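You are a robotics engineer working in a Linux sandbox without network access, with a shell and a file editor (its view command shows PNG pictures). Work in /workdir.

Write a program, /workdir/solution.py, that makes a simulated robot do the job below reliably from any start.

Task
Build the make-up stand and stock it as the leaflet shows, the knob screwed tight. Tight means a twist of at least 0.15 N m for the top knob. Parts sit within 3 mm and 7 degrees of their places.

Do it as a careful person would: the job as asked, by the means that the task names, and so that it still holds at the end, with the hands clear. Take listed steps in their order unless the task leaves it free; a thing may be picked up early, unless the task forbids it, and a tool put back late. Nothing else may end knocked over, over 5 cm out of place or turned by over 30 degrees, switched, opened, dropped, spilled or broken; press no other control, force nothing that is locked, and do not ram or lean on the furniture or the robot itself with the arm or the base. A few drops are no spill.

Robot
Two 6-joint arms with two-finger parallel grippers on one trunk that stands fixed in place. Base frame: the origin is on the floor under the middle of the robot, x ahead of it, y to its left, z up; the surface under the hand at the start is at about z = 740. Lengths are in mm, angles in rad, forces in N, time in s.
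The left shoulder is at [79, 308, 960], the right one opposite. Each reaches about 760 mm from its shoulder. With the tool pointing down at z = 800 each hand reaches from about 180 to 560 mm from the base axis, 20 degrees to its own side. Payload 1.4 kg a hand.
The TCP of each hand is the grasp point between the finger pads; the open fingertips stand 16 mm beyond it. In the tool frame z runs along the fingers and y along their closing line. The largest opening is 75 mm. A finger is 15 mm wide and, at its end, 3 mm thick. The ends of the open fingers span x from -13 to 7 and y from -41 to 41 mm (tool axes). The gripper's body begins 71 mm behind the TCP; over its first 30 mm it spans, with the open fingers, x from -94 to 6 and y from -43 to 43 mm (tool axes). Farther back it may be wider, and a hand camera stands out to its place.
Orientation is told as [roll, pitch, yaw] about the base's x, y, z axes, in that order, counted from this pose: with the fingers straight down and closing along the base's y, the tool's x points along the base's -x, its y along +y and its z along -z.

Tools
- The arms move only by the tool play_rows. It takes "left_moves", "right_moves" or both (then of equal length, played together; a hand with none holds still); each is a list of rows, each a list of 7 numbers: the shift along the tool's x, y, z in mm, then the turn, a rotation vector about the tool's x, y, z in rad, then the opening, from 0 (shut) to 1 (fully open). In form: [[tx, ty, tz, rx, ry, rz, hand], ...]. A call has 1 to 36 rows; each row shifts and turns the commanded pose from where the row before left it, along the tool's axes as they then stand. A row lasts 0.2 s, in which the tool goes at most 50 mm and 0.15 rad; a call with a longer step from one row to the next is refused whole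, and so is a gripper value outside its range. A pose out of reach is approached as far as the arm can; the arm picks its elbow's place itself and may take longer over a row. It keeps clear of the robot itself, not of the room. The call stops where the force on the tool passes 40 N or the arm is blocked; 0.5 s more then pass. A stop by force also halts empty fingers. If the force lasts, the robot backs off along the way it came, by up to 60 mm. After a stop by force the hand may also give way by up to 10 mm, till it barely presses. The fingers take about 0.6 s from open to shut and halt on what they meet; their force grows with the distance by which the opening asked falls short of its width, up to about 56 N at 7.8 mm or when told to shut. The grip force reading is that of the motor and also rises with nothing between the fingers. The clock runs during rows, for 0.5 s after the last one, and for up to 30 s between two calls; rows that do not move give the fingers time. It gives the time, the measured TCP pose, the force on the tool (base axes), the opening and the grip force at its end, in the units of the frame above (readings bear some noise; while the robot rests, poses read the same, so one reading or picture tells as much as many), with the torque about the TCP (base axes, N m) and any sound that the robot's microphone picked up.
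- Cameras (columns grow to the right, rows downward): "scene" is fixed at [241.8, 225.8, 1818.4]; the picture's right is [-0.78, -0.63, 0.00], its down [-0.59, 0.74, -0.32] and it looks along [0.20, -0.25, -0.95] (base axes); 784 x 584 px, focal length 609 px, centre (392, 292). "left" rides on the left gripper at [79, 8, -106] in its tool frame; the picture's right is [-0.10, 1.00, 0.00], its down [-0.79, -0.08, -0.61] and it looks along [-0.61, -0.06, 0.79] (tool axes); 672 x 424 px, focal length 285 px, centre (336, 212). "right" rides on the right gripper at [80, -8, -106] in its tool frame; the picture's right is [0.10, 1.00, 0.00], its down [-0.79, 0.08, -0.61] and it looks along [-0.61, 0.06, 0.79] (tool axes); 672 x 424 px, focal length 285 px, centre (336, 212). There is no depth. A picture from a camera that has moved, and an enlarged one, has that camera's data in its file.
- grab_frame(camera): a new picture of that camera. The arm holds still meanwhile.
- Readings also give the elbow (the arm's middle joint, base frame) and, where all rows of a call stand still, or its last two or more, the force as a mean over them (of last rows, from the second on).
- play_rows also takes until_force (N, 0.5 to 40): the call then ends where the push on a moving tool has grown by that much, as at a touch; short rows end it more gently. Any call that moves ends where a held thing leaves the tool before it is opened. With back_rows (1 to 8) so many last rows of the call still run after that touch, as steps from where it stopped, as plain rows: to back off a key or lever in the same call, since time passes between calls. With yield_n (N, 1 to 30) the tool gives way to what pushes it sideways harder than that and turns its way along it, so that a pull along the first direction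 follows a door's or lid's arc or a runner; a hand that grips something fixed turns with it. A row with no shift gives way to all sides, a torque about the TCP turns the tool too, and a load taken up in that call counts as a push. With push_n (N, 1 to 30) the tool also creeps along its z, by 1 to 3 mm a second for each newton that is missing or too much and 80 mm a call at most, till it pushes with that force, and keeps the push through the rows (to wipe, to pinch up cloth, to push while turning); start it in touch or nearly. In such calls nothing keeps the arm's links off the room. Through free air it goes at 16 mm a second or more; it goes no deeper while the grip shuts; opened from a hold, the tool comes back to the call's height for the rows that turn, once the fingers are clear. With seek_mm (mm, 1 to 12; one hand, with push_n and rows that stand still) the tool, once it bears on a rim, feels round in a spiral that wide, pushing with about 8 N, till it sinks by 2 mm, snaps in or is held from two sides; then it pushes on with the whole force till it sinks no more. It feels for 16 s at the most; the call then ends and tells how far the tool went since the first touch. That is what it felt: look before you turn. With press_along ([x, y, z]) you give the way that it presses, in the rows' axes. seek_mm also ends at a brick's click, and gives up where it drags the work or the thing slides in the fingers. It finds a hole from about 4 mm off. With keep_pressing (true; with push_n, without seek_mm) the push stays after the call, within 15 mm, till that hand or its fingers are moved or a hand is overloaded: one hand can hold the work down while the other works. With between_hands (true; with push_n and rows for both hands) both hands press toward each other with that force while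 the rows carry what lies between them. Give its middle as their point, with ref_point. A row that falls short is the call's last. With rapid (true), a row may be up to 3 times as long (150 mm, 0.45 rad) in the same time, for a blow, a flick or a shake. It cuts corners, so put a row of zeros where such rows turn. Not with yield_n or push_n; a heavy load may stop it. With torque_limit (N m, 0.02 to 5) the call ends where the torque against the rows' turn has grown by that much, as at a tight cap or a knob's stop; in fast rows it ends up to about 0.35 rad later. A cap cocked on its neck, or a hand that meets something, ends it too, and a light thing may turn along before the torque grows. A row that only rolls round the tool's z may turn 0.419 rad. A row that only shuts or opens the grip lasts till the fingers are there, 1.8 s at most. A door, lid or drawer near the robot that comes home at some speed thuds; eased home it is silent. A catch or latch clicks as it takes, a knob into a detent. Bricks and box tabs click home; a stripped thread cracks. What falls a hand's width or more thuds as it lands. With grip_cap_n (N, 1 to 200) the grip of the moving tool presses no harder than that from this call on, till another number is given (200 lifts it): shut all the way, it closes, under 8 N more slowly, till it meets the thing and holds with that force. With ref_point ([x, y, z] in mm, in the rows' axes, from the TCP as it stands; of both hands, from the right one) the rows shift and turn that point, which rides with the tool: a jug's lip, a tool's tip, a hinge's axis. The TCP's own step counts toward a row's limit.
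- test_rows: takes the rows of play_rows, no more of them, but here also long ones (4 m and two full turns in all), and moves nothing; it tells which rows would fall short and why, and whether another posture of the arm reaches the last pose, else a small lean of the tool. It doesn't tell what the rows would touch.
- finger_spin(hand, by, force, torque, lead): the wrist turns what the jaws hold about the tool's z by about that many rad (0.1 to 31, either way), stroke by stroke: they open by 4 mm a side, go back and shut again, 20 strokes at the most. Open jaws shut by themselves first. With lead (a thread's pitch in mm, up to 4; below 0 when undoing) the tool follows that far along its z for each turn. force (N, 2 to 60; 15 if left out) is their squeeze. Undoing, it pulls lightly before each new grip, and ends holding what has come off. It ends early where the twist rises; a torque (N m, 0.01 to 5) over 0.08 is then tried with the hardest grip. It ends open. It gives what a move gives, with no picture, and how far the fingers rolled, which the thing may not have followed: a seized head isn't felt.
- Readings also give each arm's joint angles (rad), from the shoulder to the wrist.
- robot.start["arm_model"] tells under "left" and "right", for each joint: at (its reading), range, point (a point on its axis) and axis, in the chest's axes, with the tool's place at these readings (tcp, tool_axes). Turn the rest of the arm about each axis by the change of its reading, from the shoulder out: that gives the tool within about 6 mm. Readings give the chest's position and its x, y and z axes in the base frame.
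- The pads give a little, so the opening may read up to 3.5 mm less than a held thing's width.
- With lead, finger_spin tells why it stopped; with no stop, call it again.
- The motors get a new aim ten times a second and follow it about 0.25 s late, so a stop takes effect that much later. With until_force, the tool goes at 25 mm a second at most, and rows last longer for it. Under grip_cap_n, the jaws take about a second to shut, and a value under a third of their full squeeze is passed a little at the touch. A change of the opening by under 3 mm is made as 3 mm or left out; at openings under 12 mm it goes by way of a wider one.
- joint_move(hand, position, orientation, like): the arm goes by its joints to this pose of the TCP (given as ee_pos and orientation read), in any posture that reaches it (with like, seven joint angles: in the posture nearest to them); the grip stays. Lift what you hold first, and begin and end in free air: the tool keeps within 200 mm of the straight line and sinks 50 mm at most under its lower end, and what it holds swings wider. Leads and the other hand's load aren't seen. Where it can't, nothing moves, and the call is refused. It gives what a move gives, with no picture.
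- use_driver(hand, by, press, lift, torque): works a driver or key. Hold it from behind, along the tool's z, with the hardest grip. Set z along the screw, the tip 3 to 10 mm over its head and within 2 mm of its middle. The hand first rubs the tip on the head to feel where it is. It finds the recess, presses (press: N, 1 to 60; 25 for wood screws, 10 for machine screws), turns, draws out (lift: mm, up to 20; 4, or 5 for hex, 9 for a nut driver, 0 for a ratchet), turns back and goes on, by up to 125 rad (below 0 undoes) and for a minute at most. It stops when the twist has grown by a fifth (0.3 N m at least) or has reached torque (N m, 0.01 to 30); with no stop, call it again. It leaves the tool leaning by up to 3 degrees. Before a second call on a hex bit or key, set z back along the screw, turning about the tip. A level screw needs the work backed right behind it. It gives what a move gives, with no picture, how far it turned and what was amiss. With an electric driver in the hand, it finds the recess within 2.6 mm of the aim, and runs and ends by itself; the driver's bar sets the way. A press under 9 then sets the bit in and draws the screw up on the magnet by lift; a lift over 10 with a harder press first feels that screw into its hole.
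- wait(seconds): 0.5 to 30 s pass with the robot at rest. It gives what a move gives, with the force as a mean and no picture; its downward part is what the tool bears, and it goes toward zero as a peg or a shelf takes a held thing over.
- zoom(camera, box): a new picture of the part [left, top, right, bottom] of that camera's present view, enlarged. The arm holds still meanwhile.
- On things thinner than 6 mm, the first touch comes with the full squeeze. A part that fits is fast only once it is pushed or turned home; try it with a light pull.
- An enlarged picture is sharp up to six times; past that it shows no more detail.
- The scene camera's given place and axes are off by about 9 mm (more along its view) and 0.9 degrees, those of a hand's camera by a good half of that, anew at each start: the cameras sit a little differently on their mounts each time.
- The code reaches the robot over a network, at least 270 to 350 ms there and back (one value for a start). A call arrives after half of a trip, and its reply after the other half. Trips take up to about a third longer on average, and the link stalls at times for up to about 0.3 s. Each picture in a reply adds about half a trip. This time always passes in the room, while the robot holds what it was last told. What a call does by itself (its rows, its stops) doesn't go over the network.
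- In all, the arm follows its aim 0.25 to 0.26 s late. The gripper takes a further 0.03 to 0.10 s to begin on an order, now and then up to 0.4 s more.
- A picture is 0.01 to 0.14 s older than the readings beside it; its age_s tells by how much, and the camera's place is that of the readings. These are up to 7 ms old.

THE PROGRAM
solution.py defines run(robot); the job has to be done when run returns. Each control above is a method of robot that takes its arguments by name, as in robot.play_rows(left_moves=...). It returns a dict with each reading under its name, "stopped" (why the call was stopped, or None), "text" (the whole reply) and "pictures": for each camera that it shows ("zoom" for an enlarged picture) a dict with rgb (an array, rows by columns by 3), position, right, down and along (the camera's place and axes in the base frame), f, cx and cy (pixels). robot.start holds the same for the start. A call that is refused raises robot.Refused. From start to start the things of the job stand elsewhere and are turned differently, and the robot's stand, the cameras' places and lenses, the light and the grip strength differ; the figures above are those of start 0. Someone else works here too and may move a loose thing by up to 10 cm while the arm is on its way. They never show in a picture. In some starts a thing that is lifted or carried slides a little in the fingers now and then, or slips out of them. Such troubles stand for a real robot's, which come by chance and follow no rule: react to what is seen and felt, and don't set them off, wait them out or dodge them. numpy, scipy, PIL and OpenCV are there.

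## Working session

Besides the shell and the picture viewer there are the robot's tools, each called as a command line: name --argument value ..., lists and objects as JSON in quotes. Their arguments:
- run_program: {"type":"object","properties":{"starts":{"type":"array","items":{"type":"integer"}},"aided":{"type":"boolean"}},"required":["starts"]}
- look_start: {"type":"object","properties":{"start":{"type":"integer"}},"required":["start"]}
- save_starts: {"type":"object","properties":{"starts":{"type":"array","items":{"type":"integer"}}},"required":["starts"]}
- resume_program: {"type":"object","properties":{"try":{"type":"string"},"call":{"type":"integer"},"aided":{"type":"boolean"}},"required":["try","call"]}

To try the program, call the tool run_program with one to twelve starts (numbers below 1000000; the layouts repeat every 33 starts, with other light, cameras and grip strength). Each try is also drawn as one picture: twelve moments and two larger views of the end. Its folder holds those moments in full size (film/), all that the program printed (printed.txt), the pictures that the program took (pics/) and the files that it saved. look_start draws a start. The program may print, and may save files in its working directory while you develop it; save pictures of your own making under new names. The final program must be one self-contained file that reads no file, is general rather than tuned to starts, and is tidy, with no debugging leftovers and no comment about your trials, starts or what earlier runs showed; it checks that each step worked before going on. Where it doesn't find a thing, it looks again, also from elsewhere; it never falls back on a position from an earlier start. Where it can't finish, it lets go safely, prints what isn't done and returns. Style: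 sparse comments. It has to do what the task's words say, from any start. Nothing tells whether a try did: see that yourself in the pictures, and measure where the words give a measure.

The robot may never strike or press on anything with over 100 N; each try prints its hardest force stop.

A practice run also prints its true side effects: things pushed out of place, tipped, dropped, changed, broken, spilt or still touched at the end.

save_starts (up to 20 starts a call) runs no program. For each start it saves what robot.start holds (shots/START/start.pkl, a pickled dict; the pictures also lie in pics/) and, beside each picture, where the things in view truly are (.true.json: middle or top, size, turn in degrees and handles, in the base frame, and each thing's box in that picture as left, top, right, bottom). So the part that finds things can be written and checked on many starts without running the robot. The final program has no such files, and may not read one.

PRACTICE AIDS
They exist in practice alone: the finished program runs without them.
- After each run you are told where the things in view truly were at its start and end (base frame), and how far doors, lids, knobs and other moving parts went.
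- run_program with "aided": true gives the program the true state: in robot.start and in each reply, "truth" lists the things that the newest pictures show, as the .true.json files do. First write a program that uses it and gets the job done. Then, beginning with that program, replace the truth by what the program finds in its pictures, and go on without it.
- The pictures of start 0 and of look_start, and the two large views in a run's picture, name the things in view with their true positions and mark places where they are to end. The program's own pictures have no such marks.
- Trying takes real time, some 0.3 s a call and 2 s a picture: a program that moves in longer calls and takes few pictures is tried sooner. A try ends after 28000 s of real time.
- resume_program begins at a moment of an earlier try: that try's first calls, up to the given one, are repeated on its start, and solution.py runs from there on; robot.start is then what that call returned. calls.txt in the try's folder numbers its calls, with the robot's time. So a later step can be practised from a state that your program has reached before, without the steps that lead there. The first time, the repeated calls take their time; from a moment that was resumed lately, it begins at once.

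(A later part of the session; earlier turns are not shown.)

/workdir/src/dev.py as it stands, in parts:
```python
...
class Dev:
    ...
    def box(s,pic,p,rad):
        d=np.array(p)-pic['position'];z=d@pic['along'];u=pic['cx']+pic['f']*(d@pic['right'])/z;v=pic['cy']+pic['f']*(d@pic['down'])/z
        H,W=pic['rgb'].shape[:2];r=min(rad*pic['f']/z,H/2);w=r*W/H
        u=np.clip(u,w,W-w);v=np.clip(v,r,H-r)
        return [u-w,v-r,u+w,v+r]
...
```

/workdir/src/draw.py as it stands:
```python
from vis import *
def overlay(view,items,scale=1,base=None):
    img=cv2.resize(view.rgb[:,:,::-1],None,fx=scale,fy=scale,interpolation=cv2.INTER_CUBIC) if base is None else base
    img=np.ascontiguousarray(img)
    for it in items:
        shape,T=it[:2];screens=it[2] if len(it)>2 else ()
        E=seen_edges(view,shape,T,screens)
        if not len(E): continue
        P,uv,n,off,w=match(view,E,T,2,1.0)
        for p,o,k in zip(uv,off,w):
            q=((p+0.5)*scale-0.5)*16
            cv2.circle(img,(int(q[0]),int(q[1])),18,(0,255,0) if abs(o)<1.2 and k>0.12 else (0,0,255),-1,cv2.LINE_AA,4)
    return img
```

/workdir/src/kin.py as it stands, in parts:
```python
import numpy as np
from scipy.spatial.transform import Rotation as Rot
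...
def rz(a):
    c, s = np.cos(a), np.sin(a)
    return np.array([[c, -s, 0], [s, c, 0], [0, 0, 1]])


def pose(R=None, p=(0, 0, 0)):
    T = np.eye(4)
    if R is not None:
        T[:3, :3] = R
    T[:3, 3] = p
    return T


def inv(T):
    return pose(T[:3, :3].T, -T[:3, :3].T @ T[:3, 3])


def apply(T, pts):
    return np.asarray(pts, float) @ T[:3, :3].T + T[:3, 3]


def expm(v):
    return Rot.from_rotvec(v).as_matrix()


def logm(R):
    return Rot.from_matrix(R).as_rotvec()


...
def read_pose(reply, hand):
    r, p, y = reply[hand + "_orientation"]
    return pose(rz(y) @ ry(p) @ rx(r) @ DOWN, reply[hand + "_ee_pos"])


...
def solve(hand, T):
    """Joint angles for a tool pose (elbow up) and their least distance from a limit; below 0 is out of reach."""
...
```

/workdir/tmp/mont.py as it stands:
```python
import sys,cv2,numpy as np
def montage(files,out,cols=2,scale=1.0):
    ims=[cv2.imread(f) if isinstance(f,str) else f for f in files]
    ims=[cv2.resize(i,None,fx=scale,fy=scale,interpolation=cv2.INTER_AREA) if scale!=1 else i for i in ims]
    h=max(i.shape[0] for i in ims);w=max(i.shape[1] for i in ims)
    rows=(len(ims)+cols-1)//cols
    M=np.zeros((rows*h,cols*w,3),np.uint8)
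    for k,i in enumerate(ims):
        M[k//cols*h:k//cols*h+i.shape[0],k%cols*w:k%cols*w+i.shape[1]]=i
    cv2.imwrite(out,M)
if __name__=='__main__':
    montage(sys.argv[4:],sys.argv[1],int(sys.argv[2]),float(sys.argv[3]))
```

View /workdir/tmp/a.png

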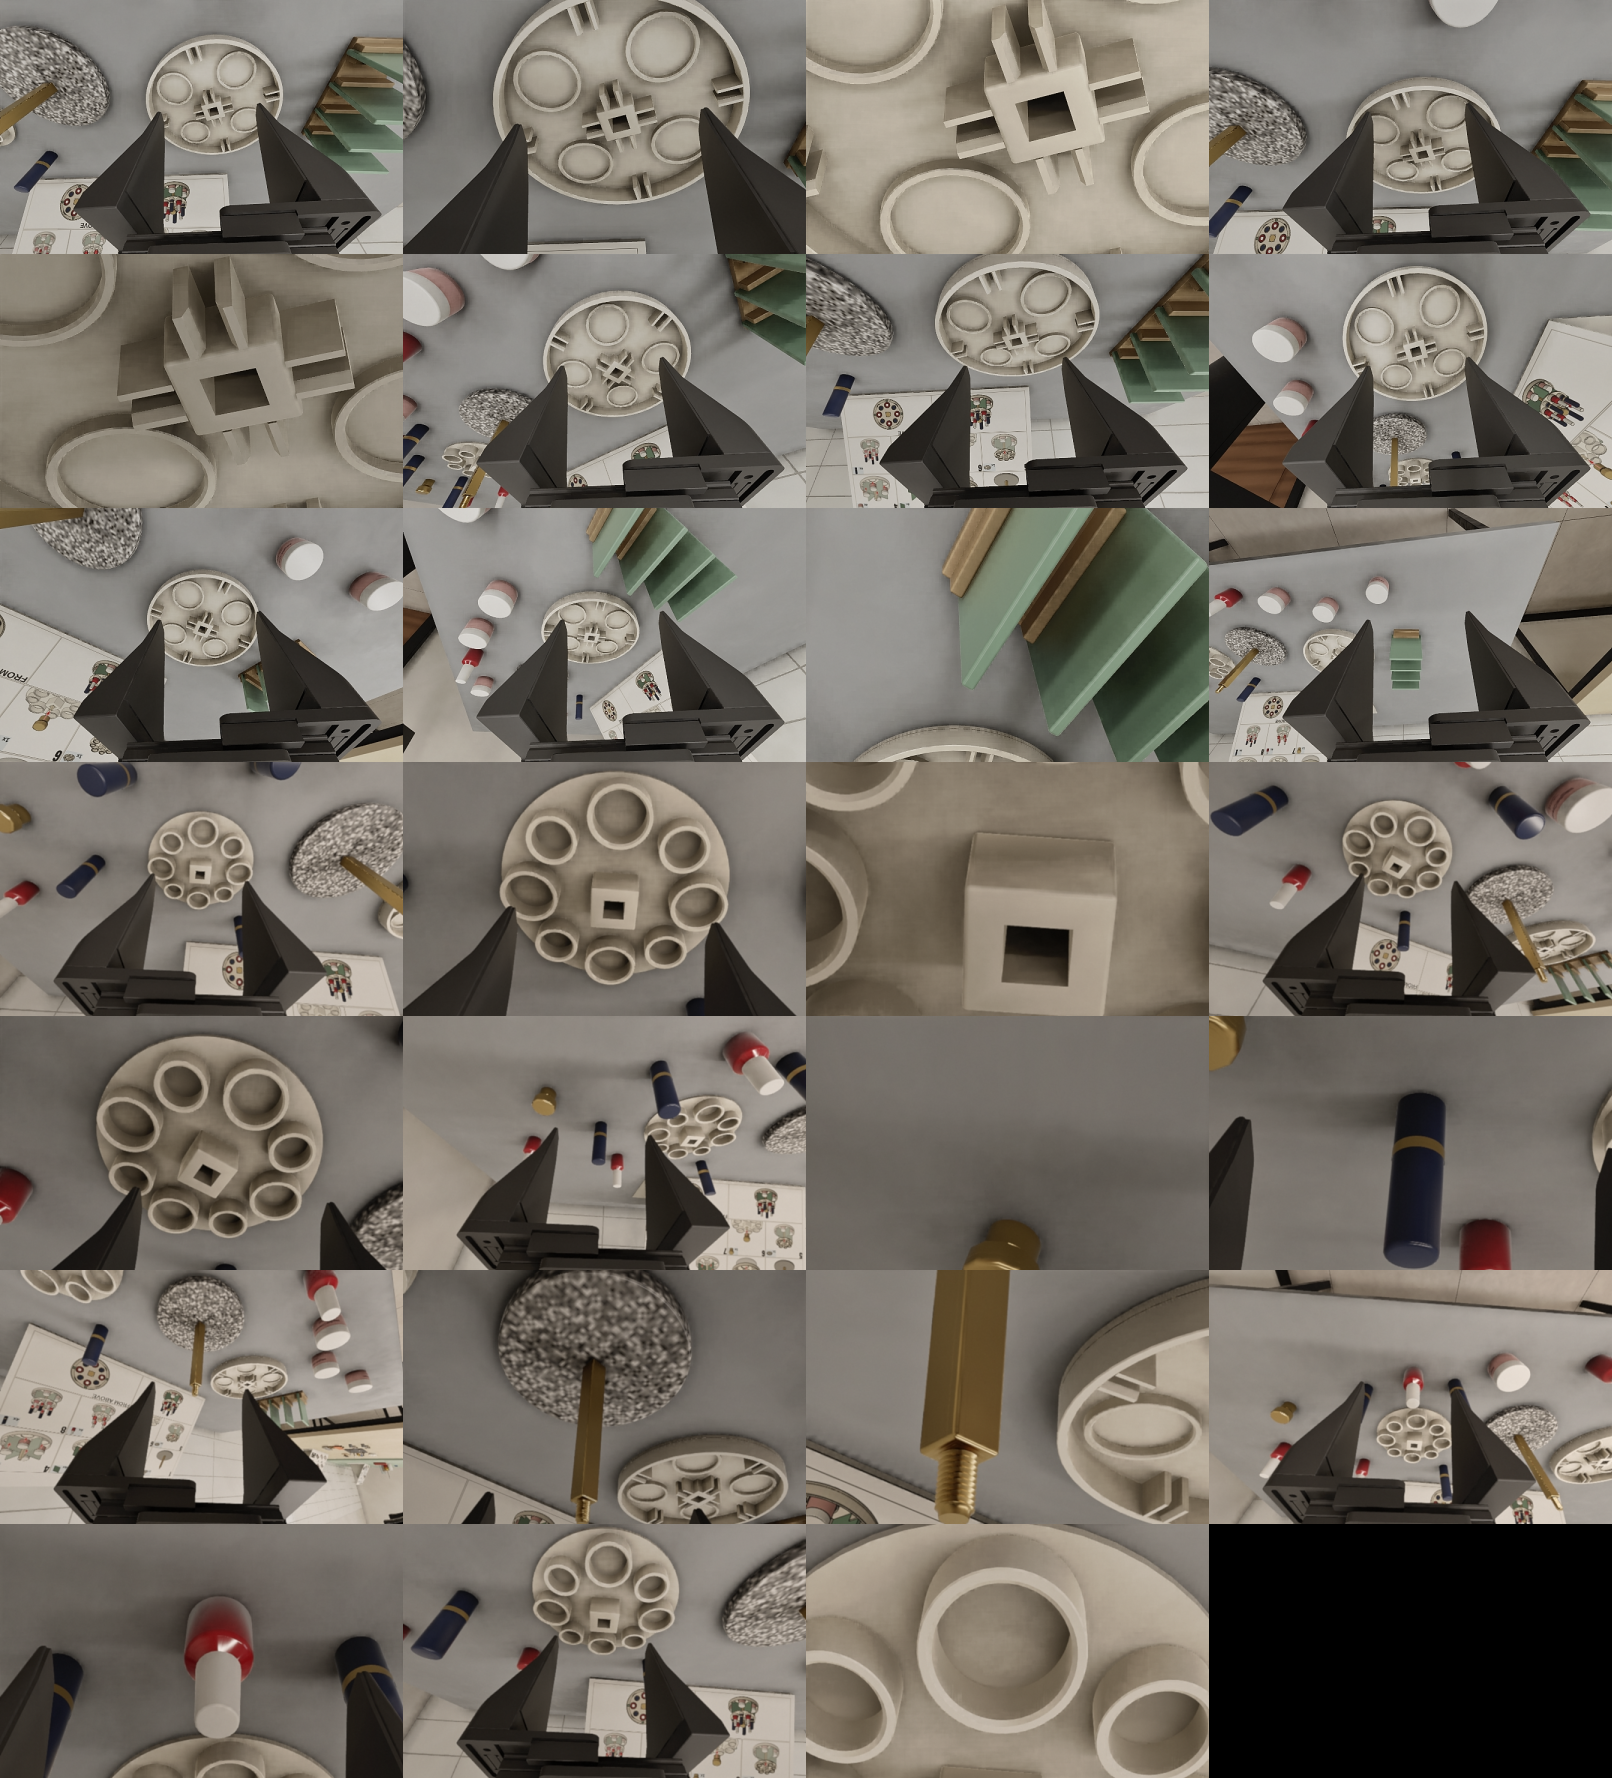

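```bash
cd /workdir; cat > src/vis.py <<'E'
import cv2
import numpy as np
from kin import *

CHANNELS = {"light": (1 / 3, 1 / 3, 1 / 3), "green": (-1, 2, -1), "red": (1.2, -1.2, 0), "gold": (0.6, 0.6, -1.2)}
NAMES = list(CHANNELS)


class View:
    """One picture with its lens; T is the camera's given pose, mask marks what the robot hides."""

    def __init__(self, pic, white=None):
        self.rgb = np.asarray(pic["rgb"])
        self.h, self.w = self.rgb.shape[:2]
        self.f = float(pic["f"])
        self.c = np.array([pic["cx"], pic["cy"]], float) - 0.5
        axes = np.array([pic["right"], pic["down"], pic["along"]], float).T
        self.T = pose(Rot.from_matrix(axes).as_matrix(), pic["position"])
        self.mask = np.zeros((self.h, self.w), np.uint8)
        img = self.rgb.astype(np.float32)
        if white is None:
            px = img[::4, ::4].reshape(-1, 3)
            px = px[px.sum(1) >= np.median(px.sum(1))]
            white = np.median(px / (px.mean(1, keepdims=True) + 1), 0) + 1e-3
        self.white = white
        self.img = img / np.float32(white)
        small = cv2.resize(self.img.mean(2), None, fx=0.125, fy=0.125, interpolation=cv2.INTER_AREA)
        self.level = cv2.resize(cv2.GaussianBlur(small, (0, 0), 2.5), (self.w, self.h)) + 10
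        self.cache = {}

    def project(self, pts):
        pts = np.asarray(pts, float)
        return pts[..., :2] / np.maximum(pts[..., 2:], 1.0) * self.f + self.c

    def ray(self, uv):
        uv = np.asarray(uv, float)
        return np.concatenate([(uv - self.c) / self.f, np.ones(uv.shape[:-1] + (1,))], -1)

    def shows(self, pts, margin=3):
        u, v = self.project(pts).T
        ok = (pts[:, 2] > 15) & (u > margin) & (v > margin) & (u < self.w - 1 - margin) & (v < self.h - 1 - margin)
        ok[ok] = self.mask[v[ok].round().astype(int), u[ok].round().astype(int)] == 0
        return ok

    def cover(self, pts, grow):
        """Masks the hull of these points, widened by grow mm."""
        pts = pts[pts[:, 2] > 10]
        if len(pts) > 2:
            hull = cv2.convexHull(np.clip(self.project(pts), -9000, 9000).astype(np.int32))
            cv2.fillConvexPoly(self.mask, hull, 1)
            cv2.polylines(self.mask, [hull], True, 1, int(2 * grow * self.f / np.median(pts[:, 2])) + 3)

    def slopes(self, k, blur):
        if (k, blur) not in self.cache:
            img = cv2.GaussianBlur(self.img @ np.float32(CHANNELS[NAMES[k]]), (0, 0), blur)
            self.cache[k, blur] = cv2.merge(
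                [cv2.Sobel(img, cv2.CV_32F, *d) * (blur * 2.5 / 8) / self.level for d in ((1, 0), (0, 1))])
        return self.cache[k, blur]


def sample(img, uv):
    uv = uv.astype(np.float32)
    return cv2.remap(img, uv[..., 0], uv[..., 1], cv2.INTER_LINEAR, borderMode=cv2.BORDER_CONSTANT)


def table(n, *cols):
    return np.hstack([np.broadcast_to(np.atleast_2d(c), (n, np.atleast_2d(c).shape[1])) for c in cols]).astype(float)


class Shape:
    """Solids, and edges across which a colour channel falls (sign 1), rises (-1) or just changes (0)."""

    def __init__(self, channel="light", sign=1, period=None, soft=0.0):
        self.tubes, self.boxes, self.flanks = [], [], []
        self.marks, self.corners = np.zeros((0, 11)), np.zeros((0, 15))
        self.period, self.soft = period, soft
        self.ink(channel, sign)

    def ink(self, channel, sign=1):
        self.pen = (NAMES.index(channel), sign)

    def edge(self, pts, along, out, face, fillet):
        """With a second face, the edge counts only where it forms the outline."""
        if face is None:
            self.marks = np.vstack([self.marks, table(len(pts), pts, along, out, self.pen)])
        else:
            self.corners = np.vstack([self.corners, table(len(pts), pts, along, out, self.pen, face, fillet)])

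    def circle(self, r, z, out=1, face=None, fillet=0.0, at=(0, 0), n=None):
        n = n or int(np.clip(r * 1.5, 24, 90))
        a = (np.arange(n) + 0.5) * 2 * np.pi / n
        u = np.c_[np.cos(a), np.sin(a), 0 * a]
        self.edge(u * r + (*at, z), np.cross(UP, u), u * out if np.isscalar(out) else out + 1e-3 * u,
                  face and face * UP, fillet)

    def line(self, a, b, out, n=5, face=None, fillet=0.0):
        a, b = np.asarray(a, float), np.asarray(b, float)
        t = np.linspace(0.12, 0.88, n)[:, None]
        self.edge(a + t * (b - a), (b - a) / np.linalg.norm(b - a), out, face, fillet)

    def square(self, half, z, out=1):
        for k in range(4):
            R = rz(k * np.pi / 2)
            self.line(R @ (half, -half, z), R @ (half, half, z), R[:, 0] * out, 7)

    def tube(self, r, z0, z1, bore=0.0, at=(0, 0)):
        self.tubes.append((*at, z0, z1, r, bore))

    def cup(self, r, z, bore, at=(0, 0)):
        self.tube(r, 0, z, bore, at)
        self.circle(r, z, at=at)
        self.circle(bore, z, -1, at=at)

    def drum(self, r, z0, z1, foot=None, head=None, n=10):
        """A round solid with its flanks, and the outline of each end for which a fillet is given."""
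        self.tube(r, z0, z1)
        self.flanks.append((z0 + 0.12 * (z1 - z0), z1 - 0.12 * (z1 - z0), r, self.pen, n))
        for z, face, fillet in ((z0, -1, foot), (z1, 1, head)):
            if fillet is not None:
                self.circle(r, z, face=face, fillet=fillet, n=max(28, int(r * 1.5)))

    def box(self, middle, half, R=None):
        self.boxes.append((pose(R, middle), np.asarray(half, float)))

    def block(self, middle, half, fillet=0.0, gap=5.0, foot=True):
        """A box with its outline."""
        self.box(middle, half)
        E = np.eye(3)
        for i, j, k in ((0, 1, 2), (1, 2, 0), (2, 0, 1)):
            for a, b in ((1, 1), (1, -1), (-1, 1), (-1, -1)):
                p = middle + a * half[j] * E[j] + b * half[k] * E[k]
                if foot or p[2] >= middle[2]:
                    self.line(p - half[i] * E[i], p + half[i] * E[i], a * E[j], max(3, int(2 * half[i] / gap)),
                              b * E[k], fillet)

    def outline(self, eye):
        """Rows of point, direction, outward, channel and sign as seen from eye, and which of them exist."""
        C = self.corners
        a, b, fillet = C[:, 6:9], C[:, 11:14], C[:, 14:]
        n = np.cross(C[:, 3:6], eye - C[:, :3] + fillet * (a + b))
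        n *= np.sign((n * (a + b)).sum(1, keepdims=True)) / (np.linalg.norm(n, axis=1, keepdims=True) + 1e-9)
        rows = [self.marks, np.c_[C[:, :3] + fillet * (n - a - b), C[:, 3:6], n, C[:, 9:11]]]
        for z0, z1, r, pen, count in self.flanks:
            for side in (-1, 1):
                turn = np.arctan2(eye[1], eye[0]) + side * np.arccos(min(r / (np.hypot(*eye[:2]) + 1e-9), 1.0))
                u = rz(turn)[:, 0]
                rows.append(table(count, u * r + np.linspace(z0, z1, count)[:, None] * UP, UP, u, pen))
        E = np.vstack(rows)
        real = np.ones(len(E), bool)
        real[len(self.marks):][:len(C)] = np.minimum((n * a).sum(1), (n * b).sum(1)) > 0
        return E, real

    def hides(self, pts, eye, grow=0.0):
        d = eye - pts
        length = np.linalg.norm(d, axis=1)
        d = d / length[:, None]
        d = np.where(np.abs(d) < 1e-9, 1e-9, d)
        hit = np.zeros(len(pts), bool)
        for T, half in self.boxes:
            p, v = (pts - T[:3, 3]) @ T[:3, :3], d @ T[:3, :3] + 1e-12
            a, b = (-half - grow - p) / v, (half + grow - p) / v
            hit |= np.minimum(np.maximum(a, b).min(1), length) - np.maximum(np.minimum(a, b).max(1), 0) > 0.4
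        flat = d[:, 0] ** 2 + d[:, 1] ** 2
        for x, y, z0, z1, r, bore in self.tubes:
            p = pts[:, :2] - (x, y)
            mid = -(p * d[:, :2]).sum(1) / flat
            miss = (p * p).sum(1) - mid ** 2 * flat
            a, b = (z0 - grow - pts[:, 2]) / d[:, 2], (z1 + grow - pts[:, 2]) / d[:, 2]
            lo, hi = np.maximum(np.minimum(a, b), 0), np.minimum(np.maximum(a, b), length)

            def chord(radius):
                w = np.sqrt(np.maximum(radius ** 2 - miss, 0) / flat)
                return np.maximum(np.minimum(hi, mid + w) - np.maximum(lo, mid - w), 0)

            hit |= chord(r + grow - 0.15) - (chord(bore - grow) if bore else 0) > 0.4
        return hit

    def distance(self, pts):
        """Signed distance from the solids."""
        best = np.full(len(pts), np.inf)
        gaps = [np.abs((pts - T[:3, 3]) @ T[:3, :3]) - half for T, half in self.boxes]
        for x, y, z0, z1, r, bore in self.tubes:
            rho = np.hypot(pts[:, 0] - x, pts[:, 1] - y)
            gaps.append(np.c_[np.maximum(rho - r, bore - rho if bore else -r), np.maximum(z0 - pts[:, 2], pts[:, 2] - z1)])
        for g in gaps:
            best = np.minimum(best, np.linalg.norm(np.maximum(g, 0), axis=1) + np.minimum(g.max(1), 0))
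        return best


def seen_edges(view, shape, T, screens=()):
    """Edges of a shape at T (camera axes) that nothing hides."""
    eye = inv(T)[:3, 3]
    E, real = shape.outline(eye)
    E = E[real & view.shows(apply(T, E[:, :3]))]
    E = E[~shape.hides(E[:, :3], eye, -shape.soft)]
    for other, U, grow in screens:
        if len(E):
            E = E[~other.hides(apply(inv(U) @ T, E[:, :3]), inv(U)[:3, 3], grow)]
    return E


def in_picture(view, E, T):
    P = apply(T, E[:, :3])
    uv = view.project(P)
    along = view.project(P + 0.1 * E[:, 3:6] @ T[:3, :3].T) - uv
    out = view.project(P + 0.1 * E[:, 6:9] @ T[:3, :3].T) - uv
    n = np.c_[-along[:, 1], along[:, 0]] / (np.linalg.norm(along, axis=1, keepdims=True) + 1e-9)
    return P, uv, n * np.where((n * out).sum(1) < 0, -1, 1)[:, None]


def strength(view, E, n, uv, blur):
    """How much each edge shows at the pixels uv (edges by trials), from 0 to 1."""
    out = np.zeros(uv.shape[:2], np.float32)
    for k in np.unique(E[:, 9]).astype(int):
        m = E[:, 9] == k
        g = sample(view.slopes(k, blur), uv[m])
        nx, ny, sign = (a.astype(np.float32)[:, None] for a in (n[m, 0], n[m, 1], E[m, 10]))
        fall = -(g[..., 0] * nx + g[..., 1] * ny)
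        fall = np.where(sign == 0, np.abs(fall), np.maximum(fall * sign, 0))
        fall *= (fall ** 2 / (g[..., 0] ** 2 + g[..., 1] ** 2 + 1e-6)) ** 2
        out[m] = fall / (fall + 0.12)
    return out


def match(view, E, T, reach, blur):
    """For each edge the offset of the best nearby step in the picture along its normal, and its weight."""
    P, uv, n = in_picture(view, E, T)
    step = blur * 0.7
    s = np.arange(-np.ceil(reach / step) - 1, np.ceil(reach / step) + 2) * step
    g = strength(view, E, n, uv[:, None] + n[:, None] * s[:, None], blur)
    a, b, c = g[:, :-2], g[:, 1:-1], g[:, 2:]
    peak = np.where((b >= a) & (b > c), b, 0) * np.exp(-(s[1:-1] / reach) ** 2)
    i, k = np.arange(len(E)), peak.argmax(1)
    a, b, c = a[i, k], b[i, k], c[i, k]
    off = s[1:-1][k] + step * np.clip(0.5 * (a - c) / np.minimum(a - 2 * b + c, -1e-9), -0.5, 0.5)
    return P, uv, n, off, np.where(peak[i, k] > 0.05, b, 0)


def pixel_rates(view, P, n):
    """Pixels along n for each mm that the points P shift (camera axes)."""
    return np.c_[n, -(n * P[:, :2]).sum(1) / P[:, 2]] * (view.f / P[:, 2:])


def nudge(T, x):
    return T @ pose(expm(x[3:]), x[:3])


def offset(A, B):
    D = inv(A) @ B
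    return np.r_[D[:3, 3], logm(D[:3, :3])]


Fit = namedtuple("Fit", "T quality count info")


def fit(views, shape, T, prior, sigma, screens=(), reaches=(8, 5, 3, 2, 2)):
    """Pose of a shape (camera axes) from its edges; sigma tells how far it may be off prior, in its own axes."""
    W = np.diag(1 / np.asarray(sigma, float) ** 2) if np.ndim(sigma) == 1 else np.linalg.inv(sigma)
    for reach in reaches:
        found = []
        for view in views:
            E = seen_edges(view, shape, T, screens)
            if len(E):
                P, uv, n, off, w = match(view, E, T, reach, 1.0 if reach <= 4 else 1.6)
                found.append((view, E, n, uv + n * off[:, None], w))
        if not found:
            return Fit(T, 0.0, 0, np.zeros((6, 6)))
        for _ in range(3):
            H, g, good = np.zeros((6, 6)), W @ offset(T, prior), []
            for view, E, n, goal, w in found:
                P = apply(T, E[:, :3])
                r = ((goal - view.project(P)) * n).sum(1)
                J = pixel_rates(view, P, n) @ T[:3, :3]
                J = np.c_[J, np.cross(E[:, :3], J)]
                k = w / (1 + (r / (0.4 * reach)) ** 2) ** 2 / (0.4 * reach) ** 2
                H += J.T @ (J * k[:, None])
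                g += J.T @ (k * r)
                good.append((np.abs(r) < 1.2 + 0.15 * view.f / P[:, 2]) & (w > 0.15))
            T = nudge(T, np.linalg.solve(H + W, g))
    good = np.concatenate(good)
    return Fit(T, good.mean(), len(good), H)


def search(view, shape, poses, reach, screens=(), step=2.0, most=200):
    """Slides each pose over the picture by up to reach pixels; gives (score, pose), best first."""
    s = np.arange(-np.ceil(reach / step), np.ceil(reach / step) + 1) * step
    shifts = np.stack(np.meshgrid(s, s), -1).reshape(-1, 2)
    results = []
    for T in poses:
        E = seen_edges(view, shape, T, screens)
        if len(E) < 8:
            continue
        E = E[np.linspace(0, len(E) - 1, min(len(E), most)).astype(int)]
        P, uv, n = in_picture(view, E, T)
        score = strength(view, E, n, uv[:, None] + shifts, max(1.0, 0.6 * step)).sum(0) / (len(E) + 6)
        k = score.argmax()
        centre = P.mean(0)
        moved = T.copy()
        moved[:3, 3] += view.ray(view.project(centre) + shifts[k]) * centre[2] - centre
        results.append((float(score[k]), moved))
    return sorted(results, key=lambda r: -r[0])
E
sed -i 's/^import numpy as np$/from collections import namedtuple\n\nimport numpy as np/; s/^SIDE = /UP = np.array([0.0, 0.0, 1.0])\nSIDE = /' src/kin.py
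cat > tmp/shapes2.py <<'E'
import sys;sys.path.insert(0,'/workdir/src')
from vis import *
def large(p):
    s=Shape(period=np.pi/2);s.tube(88,0,4);s.cup(88,p['H'],p['Ri'])
    s.box((0,0,10),(13,13,10));s.square(p['hub'],p['hubz']);s.square(p['hole'],p['hubz'],-1)
    for k in range(4):
        R=rz(k*np.pi/2);s.cup(p['ro'],p['rz'],p['ri'],(R@rz(np.pi/4)@(p['rc'],0,0))[:2])
        for a,b in((13,26.2),(67.7,84)):
            for side in(-1,1):
                s.box(R@((a+b)/2,side*4.7,9),((b-a)/2,1.8,9),R)
                s.line(R@(a,side*p['go'],p['ribz']),R@(b,side*p['go'],p['ribz']),R[:,1]*side,4)
                s.line(R@(a,side*p['g'],p['gz']),R@(b,side*p['g'],p['gz']),-R[:,1]*side,4)
    return s
PL=dict(H=20,Ri=84,hub=12.8,hubz=20.3,hole=6.4,ro=23.1,ri=20.15,rz=9,rc=56,go=6.6,ribz=20.4,g=2.9,gz=17.9)
def small(p):
    s=Shape(period=np.pi/2);s.tube(73,0,4);s.circle(p['R'],p['floor']);s.box((0,0,13),(14,14,13));s.square(p['hub'],p['hubz']);s.square(p['hole'],p['hubz'],-1)
    for k in range(8):
        t='ab'[k%2];s.cup(p['o'+t],p['z'],p['i'+t],(rz(k*np.pi/4)@(p['c'],0,0))[:2])
    return s
PS=dict(R=73,floor=4,hub=13.9,hubz=26,hole=6.3,c=53,z=17.5,oa=17.85,ia=14.5,ob=14.3,ib=11)
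def jar(p):
    s=Shape('red',soft=1);s.drum(p['r'],0,p['z'],foot=p['f0']);s.circle(p['r']+.1,p['z'],UP)
    s.ink('light');s.drum(p['rl'],p['z'],p['h'],head=p['f1'],n=5);return s
PJ=dict(r=19.5,rl=19.5,z=25,h=38,f0=2,f1=2)
def varnish(p):
    s=Shape('red',soft=1);s.drum(p['r'],0,p['z'],foot=p['f0'],head=p['f1'])
    s.circle(p['rc']+.1,p['zc'],UP);s.ink('light',0);s.drum(p['rc'],p['zc'],p['h'],head=p['f2'],n=7);return s
PV=dict(r=14,z=37,f0=2,f1=4,rc=7.5,zc=40,h=68,f2=1)
def lipstick(p):
    s=Shape('light',-1,soft=1);s.drum(p['r'],0,p['h'],foot=p['f0'],head=p['f1'],n=18)
    s.ink('gold');s.circle(p['r']+.1,p['b0'],-UP);s.circle(p['r']+.1,p['b1'],UP);return s
PK=dict(r=10.5,h=72,f0=1.5,f1=1.5,b0=24,b1=28)
def knob(p):
    s=Shape('gold',soft=1);s.drum(p['r'],0,p['z'],foot=p['f0'],n=6);s.drum(p['rh'],p['z'],p['h'],foot=p['f1'],head=p['f2'],n=6);return s
PN=dict(r=10,z=13,h=25,rh=13,f0=.5,f1=1,f2=2)
def base(p):
    s=Shape('light',0,np.pi/2,soft=.6);s.drum(p['R'],0,p['t'],foot=1,head=p['f'],n=3)
    s.ink('gold');s.block(np.array((0,0,(p['t']+p['top'])/2)),(p['w'],p['w'],(p['top']-p['t'])/2),p['fp'],3);s.drum(p['rs'],p['top'],p['h'],head=p['fs'],n=6);return s
PB=dict(R=65,t=12,f=1,top=117,w=6,fp=.5,rs=4,h=132,fs=1)
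def panel(p):
    s=Shape('green',period=np.pi,soft=.6);s.block(np.array((0,0,p['h']/2)),(p['l'],p['t'],p['h']/2),p['f']);return s
PP=dict(l=34.5,t=2.5,h=76,f=1)
E
cat > tmp/d1.py <<'E'
import sys;sys.path.insert(0,'/workdir/src');sys.path.insert(0,'/workdir/tmp')
from shapes2 import *
from draw import overlay
from mont import montage
import pickle
np.set_printoptions(precision=2,suppress=True,linewidth=170)
L,S=large(PL),small(PS)
WL=pose(rz(np.radians(12)),(543,198,740));WS=pose(rz(np.radians(-90)),(520,-185,740))
MT={'left':(5.2,6.05,-5.3),'right':(-4,-.4,-4)}
def cover(v,Ttool,gap):
    for sd in(-1,1):
        v.cover(apply(Ttool,[(x,sd*(gap/2+y),z) for x,y,z in[(5,0,16),(5,2,16),(-7,0,14),(7,0,-15),(7,6.5,-15),(-31,0,-15)]]),1)
        v.cover(apply(Ttool,[(x,sd*(gap/2+y),z) for x,y,z in[(7,0,-15),(7,6.5,-15),(-31,0,-15),(8,0,-66),(8,27,-66),(-70,0,-66),(-70,27,-66)]]),1)
    v.cover(apply(Ttool,[(x,y,z) for x in(8,-90) for y in(-45,45) for z in(-58,-100)]),1)
out=[]
for run in('005','007'):
    log=pickle.load(open(f'../runs/{run}_start0/log.pkl','rb'));cur=None
    for e in log:
        if e['kind']=='go': cur=None;continue
        if e['cam']=='scene': continue
        h=e['cam'];v=View(e['pic'],cur['views'][0].white if cur else None);R=read_pose(e['reply'],h)
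        cover(v,inv(v.T)@R@pose(None,MT[h]),e['reply'][h+'_finger_gap'])
        if cur is None: cur=dict(views=[],hand=h,read=R,run=run);out.append(cur)
        cur['views'].append(v)
for g in out:
    v=g['views'][0];best=None
    for nm,s,W in(('L',L,WL),('S',S,WS)):
        T0=inv(v.T)@W
        c=search(v,s,[pose(None,T0[:3,3]*k)@pose(T0[:3,:3]) for k in(-.0+.92,.96,1,1.04,1.08)],40)
        if not c: continue
        f=fit(g['views'][:1],s,c[0][1],T0,[20,20,20,.1,.1,.1]);f=fit(g['views'],s,f.T,T0,[20,20,20,.1,.1,.1],reaches=(3,2,2))
        g[nm]=f
        if f.quality>.5 and (best is None or f.quality*f.count>best[0]): best=f.quality*f.count,W@inv(f.T)
    g['cam']=best and best[1]
    print(g['run'],g['hand'],len(g['views']),[(k,round(g[k].quality,2),g[k].count) for k in'LS' if k in g],best and offset(v.T,best[1])*[1,1,1,57.3,57.3,57.3])
    for v in g['views']: v.cache={}
pickle.dump(out,open('groups.pkl','wb'))
E
cd tmp; time python d1.py
```

```text
005 left 3 [('L', np.float64(0.95), 1310), ('S', np.float64(0.79), 24)] [-7.41 -6.56  7.33 -3.01 -0.5  -0.66]
005 left 2 [('L', np.float64(0.9), 610)] [-6.04 -6.91  7.76 -2.8  -0.37 -0.84]
005 left 1 [('L', np.float64(0.97), 539), ('S', np.float64(0.92), 176)] [-11.21  -4.01   8.55  -2.8    1.08   0.6 ]
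005 left 1 [('L', np.float64(0.92), 606)] [-6.49 -1.55  4.49 -2.59 -0.28 -0.85]
005 left 1 [('L', np.float64(0.98), 581)] [-12.77  -0.13   7.44  -0.96   2.76   1.47]
005 left 1 [('L', np.float64(0.96), 559)] [-3.87 -4.86  5.9  -1.5  -1.83 -1.72]
005 left 2 [('L', np.float64(0.9), 565)] [-10.55  -1.06   6.02  -1.33   2.06   1.73]
005 left 1 [('L', np.float64(0.81), 206), ('S', np.float64(0.77), 156)] [ 2.99 -1.23  8.88 -2.51 -0.31  0.46]
005 right 3 [('L', np.float64(0.71), 70), ('S', np.float64(0.99), 1080)] [ 5.97 -3.73  1.02  0.74 -2.94  0.75]
005 right 2 [('L', np.float64(0.51), 425), ('S', np.float64(0.99), 1002)] [ 5.51 -3.77 -0.6   2.12 -2.58  1.14]
005 right 3 [('S', np.float64(0.91), 455)] [ 8.22 -5.63  0.21  1.39 -2.23  1.09]
005 right 3 [('L', np.float64(0.75), 1214), ('S', np.float64(0.99), 142)] [ 4.53 -5.85 -1.34  1.89 -2.47  0.63]
005 right 2 [('L', np.float64(0.62), 330), ('S', np.float64(0.91), 528)] [ 5.3  -6.57  1.97 -0.02 -3.18  0.42]
007 right 2 [('S', np.float64(0.95), 344)] [ 9.86 -3.45 -0.2   2.03 -2.47  1.49]
007 right 2 [('S', np.float64(0.75), 487)] [ 7.53 -0.77 -0.56  2.44 -1.15  2.36]
007 right 2 [('L', np.float64(0.08), 39), ('S', np.float64(0.96), 634)] [ 7.52 -5.27  0.15  0.91 -2.57  0.51]
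007 right 2 [('L', np.float64(0.87), 497), ('S', np.float64(1.0), 304)] [ 4.85 -6.45  1.71  0.37 -2.37 -0.22]
007 right 1 [('L', np.float64(0.74), 443), ('S', np.float64(1.0), 351)] [ 5.29 -7.73  1.37  0.29 -2.59  0.02]
007 right 1 [('L', np.float64(0.8), 447), ('S', np.float64(0.99), 336)] [ 4.33 -8.4   0.94  0.17 -2.37 -0.04]
007 right 1 [('L', np.float64(0.73), 456), ('S', np.float64(0.99), 349)] [ 3.87 -8.59  2.49  0.61 -2.77  0.06]
007 left 2 [('L', np.float64(0.8), 525), ('S', np.float64(0.85), 139)] [-7.47 -0.72  3.69 -2.64 -0.58 -0.65]
007 left 2 [('L', np.float64(0.85), 981), ('S', np.float64(0.4), 496)] [-10.54   3.36   5.17   0.66   2.22   2.48]
real	0m5.681s
user	0m4.635s
sys	0m1.192s
```

```bash
cd /workdir/tmp; cat > d2.py <<'E'
import sys;sys.path.insert(0,'/workdir/src');sys.path.insert(0,'/workdir/tmp')
from shapes2 import *
from draw import overlay
from mont import montage
import pickle
np.set_printoptions(precision=2,suppress=True,linewidth=170)
def calib(build,p,free,obs,rounds=(6,5,4,3,3,2,2,2),damp=.2):
    "obs: [views,T,prior,sigma,screens]"
    p=dict(p)
    for reach in rounds:
        s=build(p);ss=[build({**p,k:p[k]+.01}) for k in free];m=len(free);N=m+6*len(obs);H=np.zeros((N,N));b=np.zeros(N);good=[]
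        for gi,(views,T,T0,sig,scr) in enumerate(obs):
            eye=inv(T)[:3,3];A,real=s.outline(eye);D=np.stack([(x.outline(eye)[0][:,:3]-A[:,:3])*100 for x in ss],2)
            for v in views:
                E=seen_edges(v,s,T,scr)
                if not len(E): continue
                idx=[int(np.argmin(np.abs(A-e).sum(1))) for e in E]
                P,uv,n,off,w=match(v,E,T,reach,1.0 if reach<5 else 1.6);J=pixel_rates(v,P,n)@T[:3,:3]
                M=np.zeros((len(E),N));M[:,:m]=np.einsum('ij,ijk->ik',J,D[idx]);M[:,m+6*gi:][:,:6]=np.c_[J,np.cross(E[:,:3],J)]
                k=w/(1+(off/(.4*reach))**2)**2/.7**2;H+=M.T@(M*k[:,None]);b+=M.T@(k*off);good.append((np.abs(off)<1.2)&(w>.15))
            Wp=1/np.array(sig)**2;i=m+6*gi+np.arange(6);H[i,i]+=Wp;b[i]+=Wp*offset(T,T0)
        H[np.arange(m),np.arange(m)]+=damp;x=np.linalg.solve(H,b)
        for k,dx in zip(free,x): p[k]+=dx
        for gi,o in enumerate(obs): o[1]=nudge(o[1],x[m+6*gi:][:6])
    sd=np.sqrt(np.diag(np.linalg.inv(H))[:m])
    print(build.__name__,len(obs),' '.join(f'{k}={p[k]:.2f}({e:.2f})' for k,e in zip(free,sd)),'good',np.concatenate(good).mean().round(2))
    return p
def crop(v,s,T,scr=(),size=250):
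    E=seen_edges(v,s,T,scr)
    if len(E)<10: return None
    uv=v.project(apply(T,E[:,:3]));c=(uv.max(0)+uv.min(0))/2;r=(uv.max(0)-uv.min(0)).max()/2*1.2;k=size/2/r
    img=cv2.warpAffine(v.rgb[:,:,::-1],np.float32([[k,0,size/2-k*c[0]],[0,k,size/2-k*c[1]]]),(size,size),flags=cv2.INTER_CUBIC)
    P,uv,n,off,w=match(v,E,T,2,1.0)
    for q,o,a in zip((uv-c)*k+size/2,off,w): cv2.circle(img,(int(q[0]*16),int(q[1]*16)),18,(0,255,0) if abs(o)<1.2 and a>.15 else (255,0,255),-1,cv2.LINE_AA,4)
    return img
if __name__=='__main__':
  G=pickle.load(open('groups.pkl','rb'))
  inst={'jar':(jar,PJ,[(361,344),(360,-74),(361,141),(392,230)]),'varnish':(varnish,PV,[(347,53),(385,-196),(624,-293)]),'lipstick':(lipstick,PK,[(416,-269),(524,-332),(396,-133)]),'knob':(knob,PN,[(472,-378)]),'base':(base,PB,[(490,-.5,2)]),'panel':(panel,PP,[(490,382,-97,748),(528,377,-97,748),(565,372,-97,748),(603,367,-97,748)])}
  ims=[]
  for nm in sys.argv[1:]:
    build,p,places=inst[nm];s=build(p);obs=[]
    Ws=[pose(rz(np.radians(a[2] if len(a)>2 else 0)),(a[0],a[1],a[3] if len(a)>3 else 740)) for a in places]
    for g in G:
        for W in Ws:
            T0=inv(g['cam'])@W;scr=[(s,inv(g['cam'])@U,1) for U in Ws if U is not W]
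            if np.linalg.norm(T0[:3,3])>330: continue
            v=g['views'][0];c=search(v,s,[T0],10,scr)
            if not c: continue
            sig=[4,4,.4,.002,.002,.03 if s.period else 1e-3]
            f=fit(g['views'][:1],s,c[0][1],T0,sig,scr)
            if f.quality>.4 and f.count>20: obs.append([g['views'],f.T,T0,sig,scr])
    p=calib(build,p,list(p),obs)
    print('dz',np.array([offset(o[2],o[1])[2] for o in obs]).mean())
    cand=sorted([(v.f/o[1][2,3]*min(1,len(seen_edges(v,build(p),o[1]))/50),i,j) for i,o in enumerate(obs) for j,v in enumerate(o[0])],reverse=True)
    ims+=([x for x in [crop(obs[i][0][j],build(p),obs[i][1],obs[i][4]) for _,i,j in cand[:10]] if x is not None]+[np.zeros((250,250,3),np.uint8)]*6)[:6]
  montage(ims,'a.png',6)
E
python d2.py jar varnish lipstick knob base panel
```

```text
jar 14 r=18.92(0.09) rl=19.18(0.09) z=27.71(0.66) h=40.89(0.67) f0=8.17(0.94) f1=1.67(0.60) good 0.79
dz -0.003368396258520891
varnish 3 r=13.17(0.10) z=33.65(1.33) f0=2.90(1.41) f1=3.51(1.61) rc=8.43(0.08) zc=35.69(0.77) h=70.25(0.80) f2=6.00(1.08) good 0.65
dz -0.007808099815804326
lipstick 14 r=10.11(0.03) h=71.65(0.30) f0=1.03(0.54) f1=1.74(0.43) b0=23.03(0.31) b1=28.70(0.30) good 0.86
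dz 0.02055900064576832Traceback (most recent call last):
  File "/workdir/tmp/d2.py", line 52, in <module>
    p=calib(build,p,list(p),obs)
  File "/workdir/tmp/d2.py", line 26, in calib
    print(build.__name__,len(obs),' '.join(f'{k}={p[k]:.2f}({e:.2f})' for k,e in zip(free,sd)),'good',np.concatenate(good).mean().round(2))
                                                                                                      ~~~~~~~~~~~~~~^^^^^^
ValueError: need at least one array to concatenate
```

View /workdir/tmp/a.png

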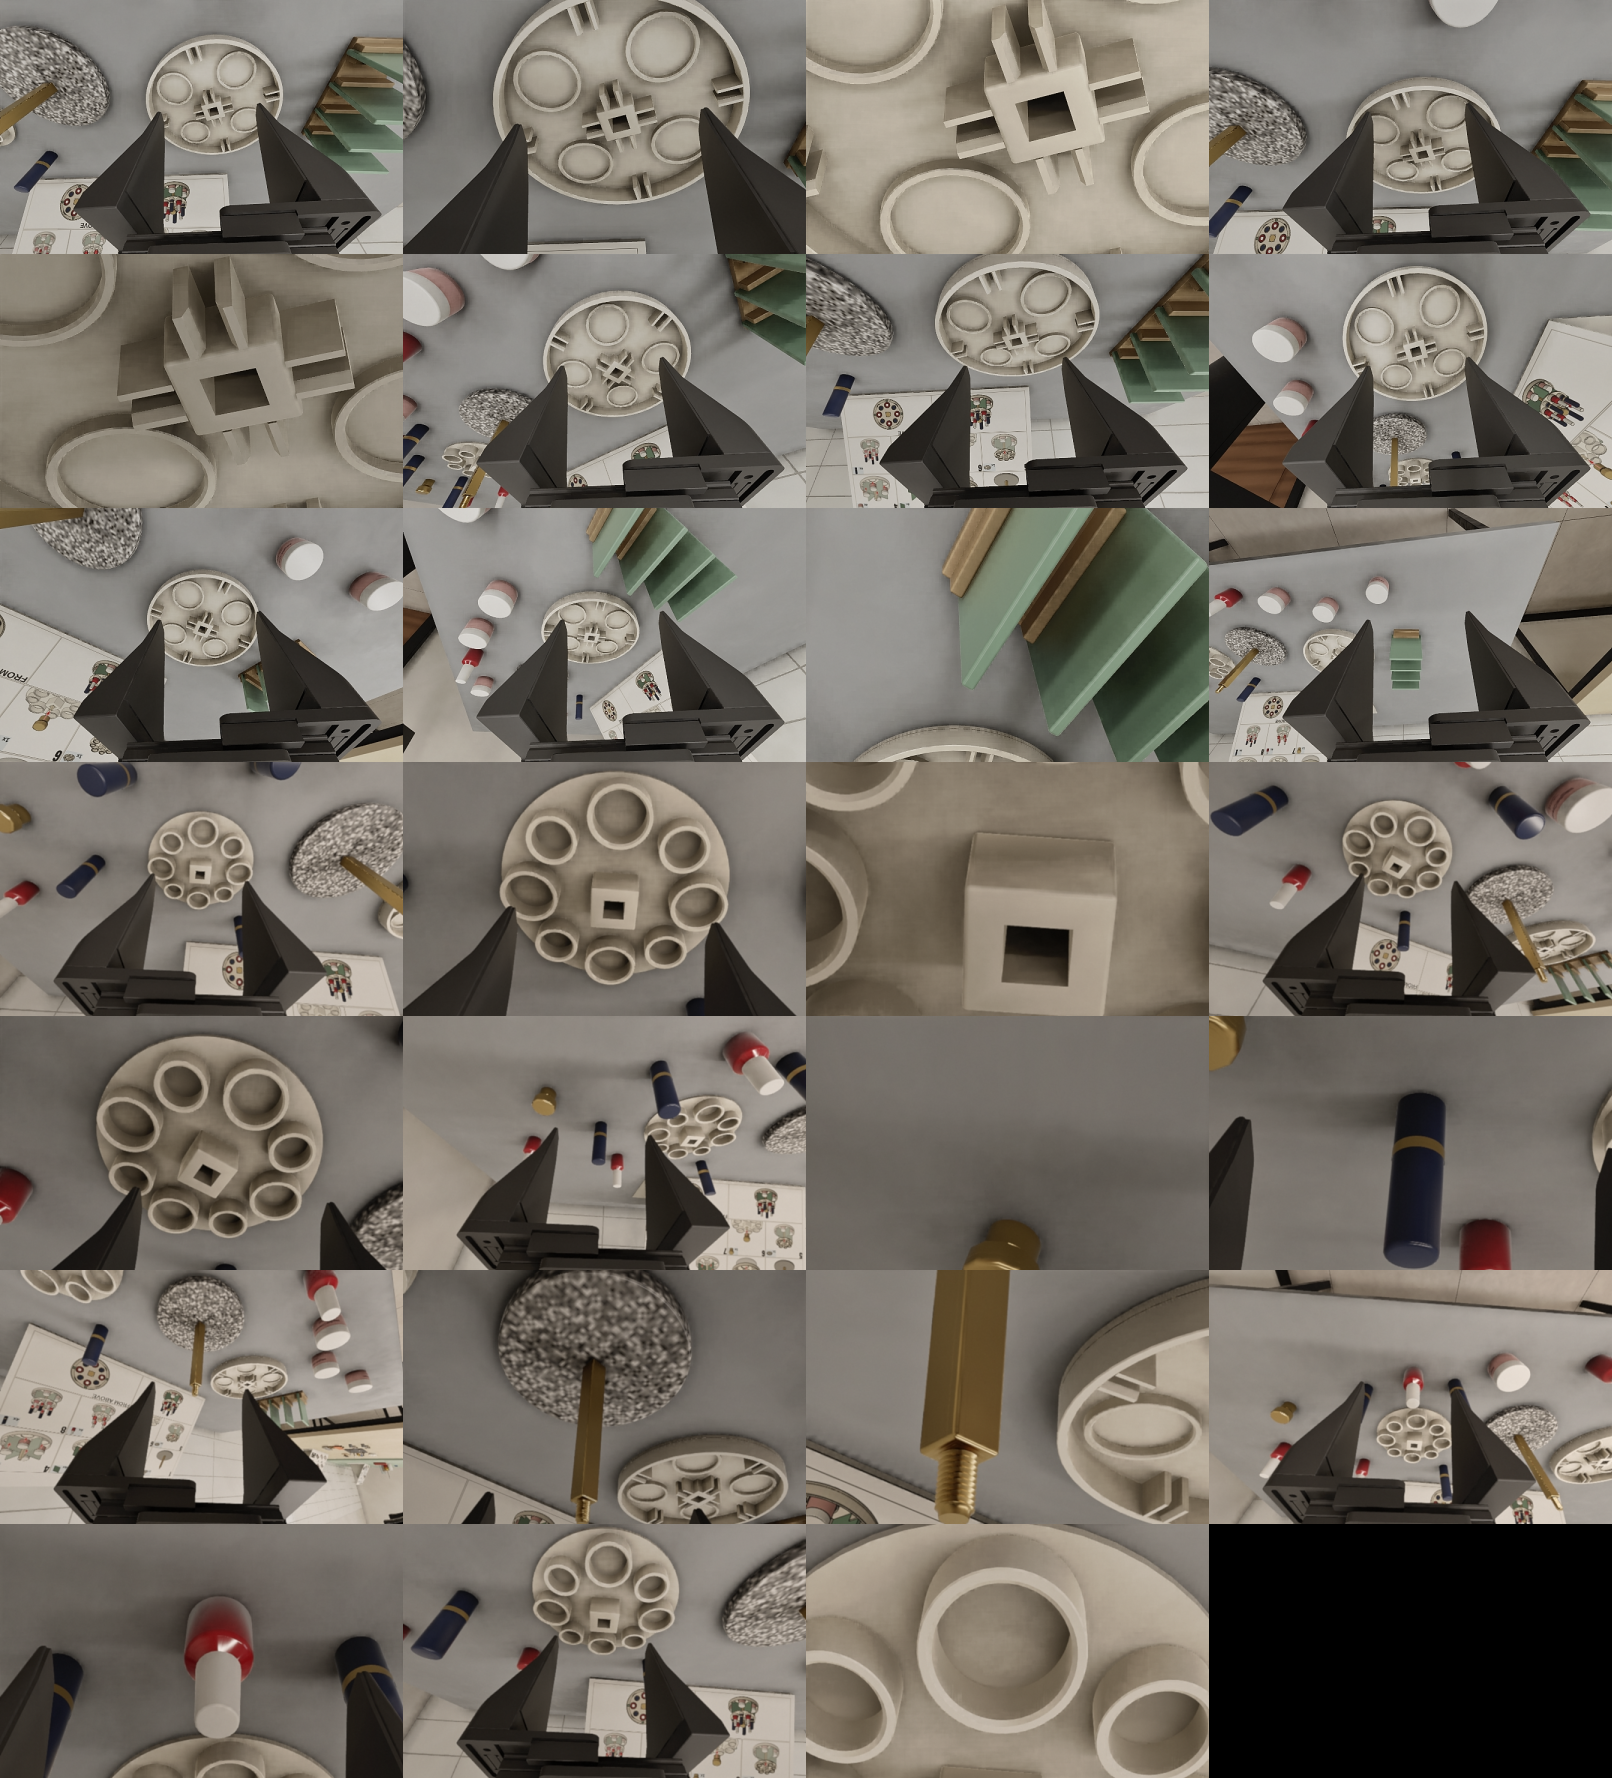

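```bash
cd /workdir/tmp; sed -i 's/c=search(v,s,\[T0\],10,scr)/c=search(v,s,[T0],40 if nm in("knob","base") else 10,scr)/; s/sig=\[4,4,.4/sig=[14,14,.4/; s/f.quality>.4 and/f.quality>.3 and/' d2.py; sed -i 's/^PV=.*/PV=dict(r=13.5,z=36,f0=2,f1=3,rc=8,zc=38,h=68,f2=1)/; s/^PK=.*/PK=dict(r=10.1,h=72,f0=1,f1=1.5,b0=23.3,b1=28.7)/' shapes2.py; python d2.py jar varnish lipstick knob base panel
```

```text
jar 14 r=18.76(0.10) rl=19.02(0.10) z=29.04(0.79) h=42.06(0.77) f0=10.23(1.06) f1=1.59(0.60) good 0.8
dz -0.0012946261032981607
varnish 4 r=13.21(0.09) z=32.98(1.31) f0=3.62(1.50) f1=2.59(1.57) rc=8.52(0.07) zc=36.12(0.81) h=70.56(0.83) f2=6.34(1.07) good 0.65
dz -0.003642029305012784
lipstick 14 r=10.12(0.03) h=71.61(0.31) f0=0.91(0.55) f1=1.75(0.43) b0=22.97(0.32) b1=28.65(0.31) good 0.86
dz 0.01816955207830822
knob 3 r=10.65(0.08) z=15.18(1.25) h=25.04(1.67) rh=13.99(0.11) f0=-1.61(1.25) f1=1.00(1.55) f2=6.37(1.76) good 0.57
dz 0.00015826234118776483Traceback (most recent call last):
  File "/workdir/tmp/d2.py", line 52, in <module>
    p=calib(build,p,list(p),obs)
  File "/workdir/tmp/d2.py", line 13, in calib
    eye=inv(T)[:3,3];A,real=s.outline(eye);D=np.stack([(x.outline(eye)[0][:,:3]-A[:,:3])*100 for x in ss],2)
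                                                        ~~~~~~~~~~~~~~~~~~~~~~~^~~~~~~~
ValueError: operands could not be broadcast together with shapes (408,3) (412,3) 
```

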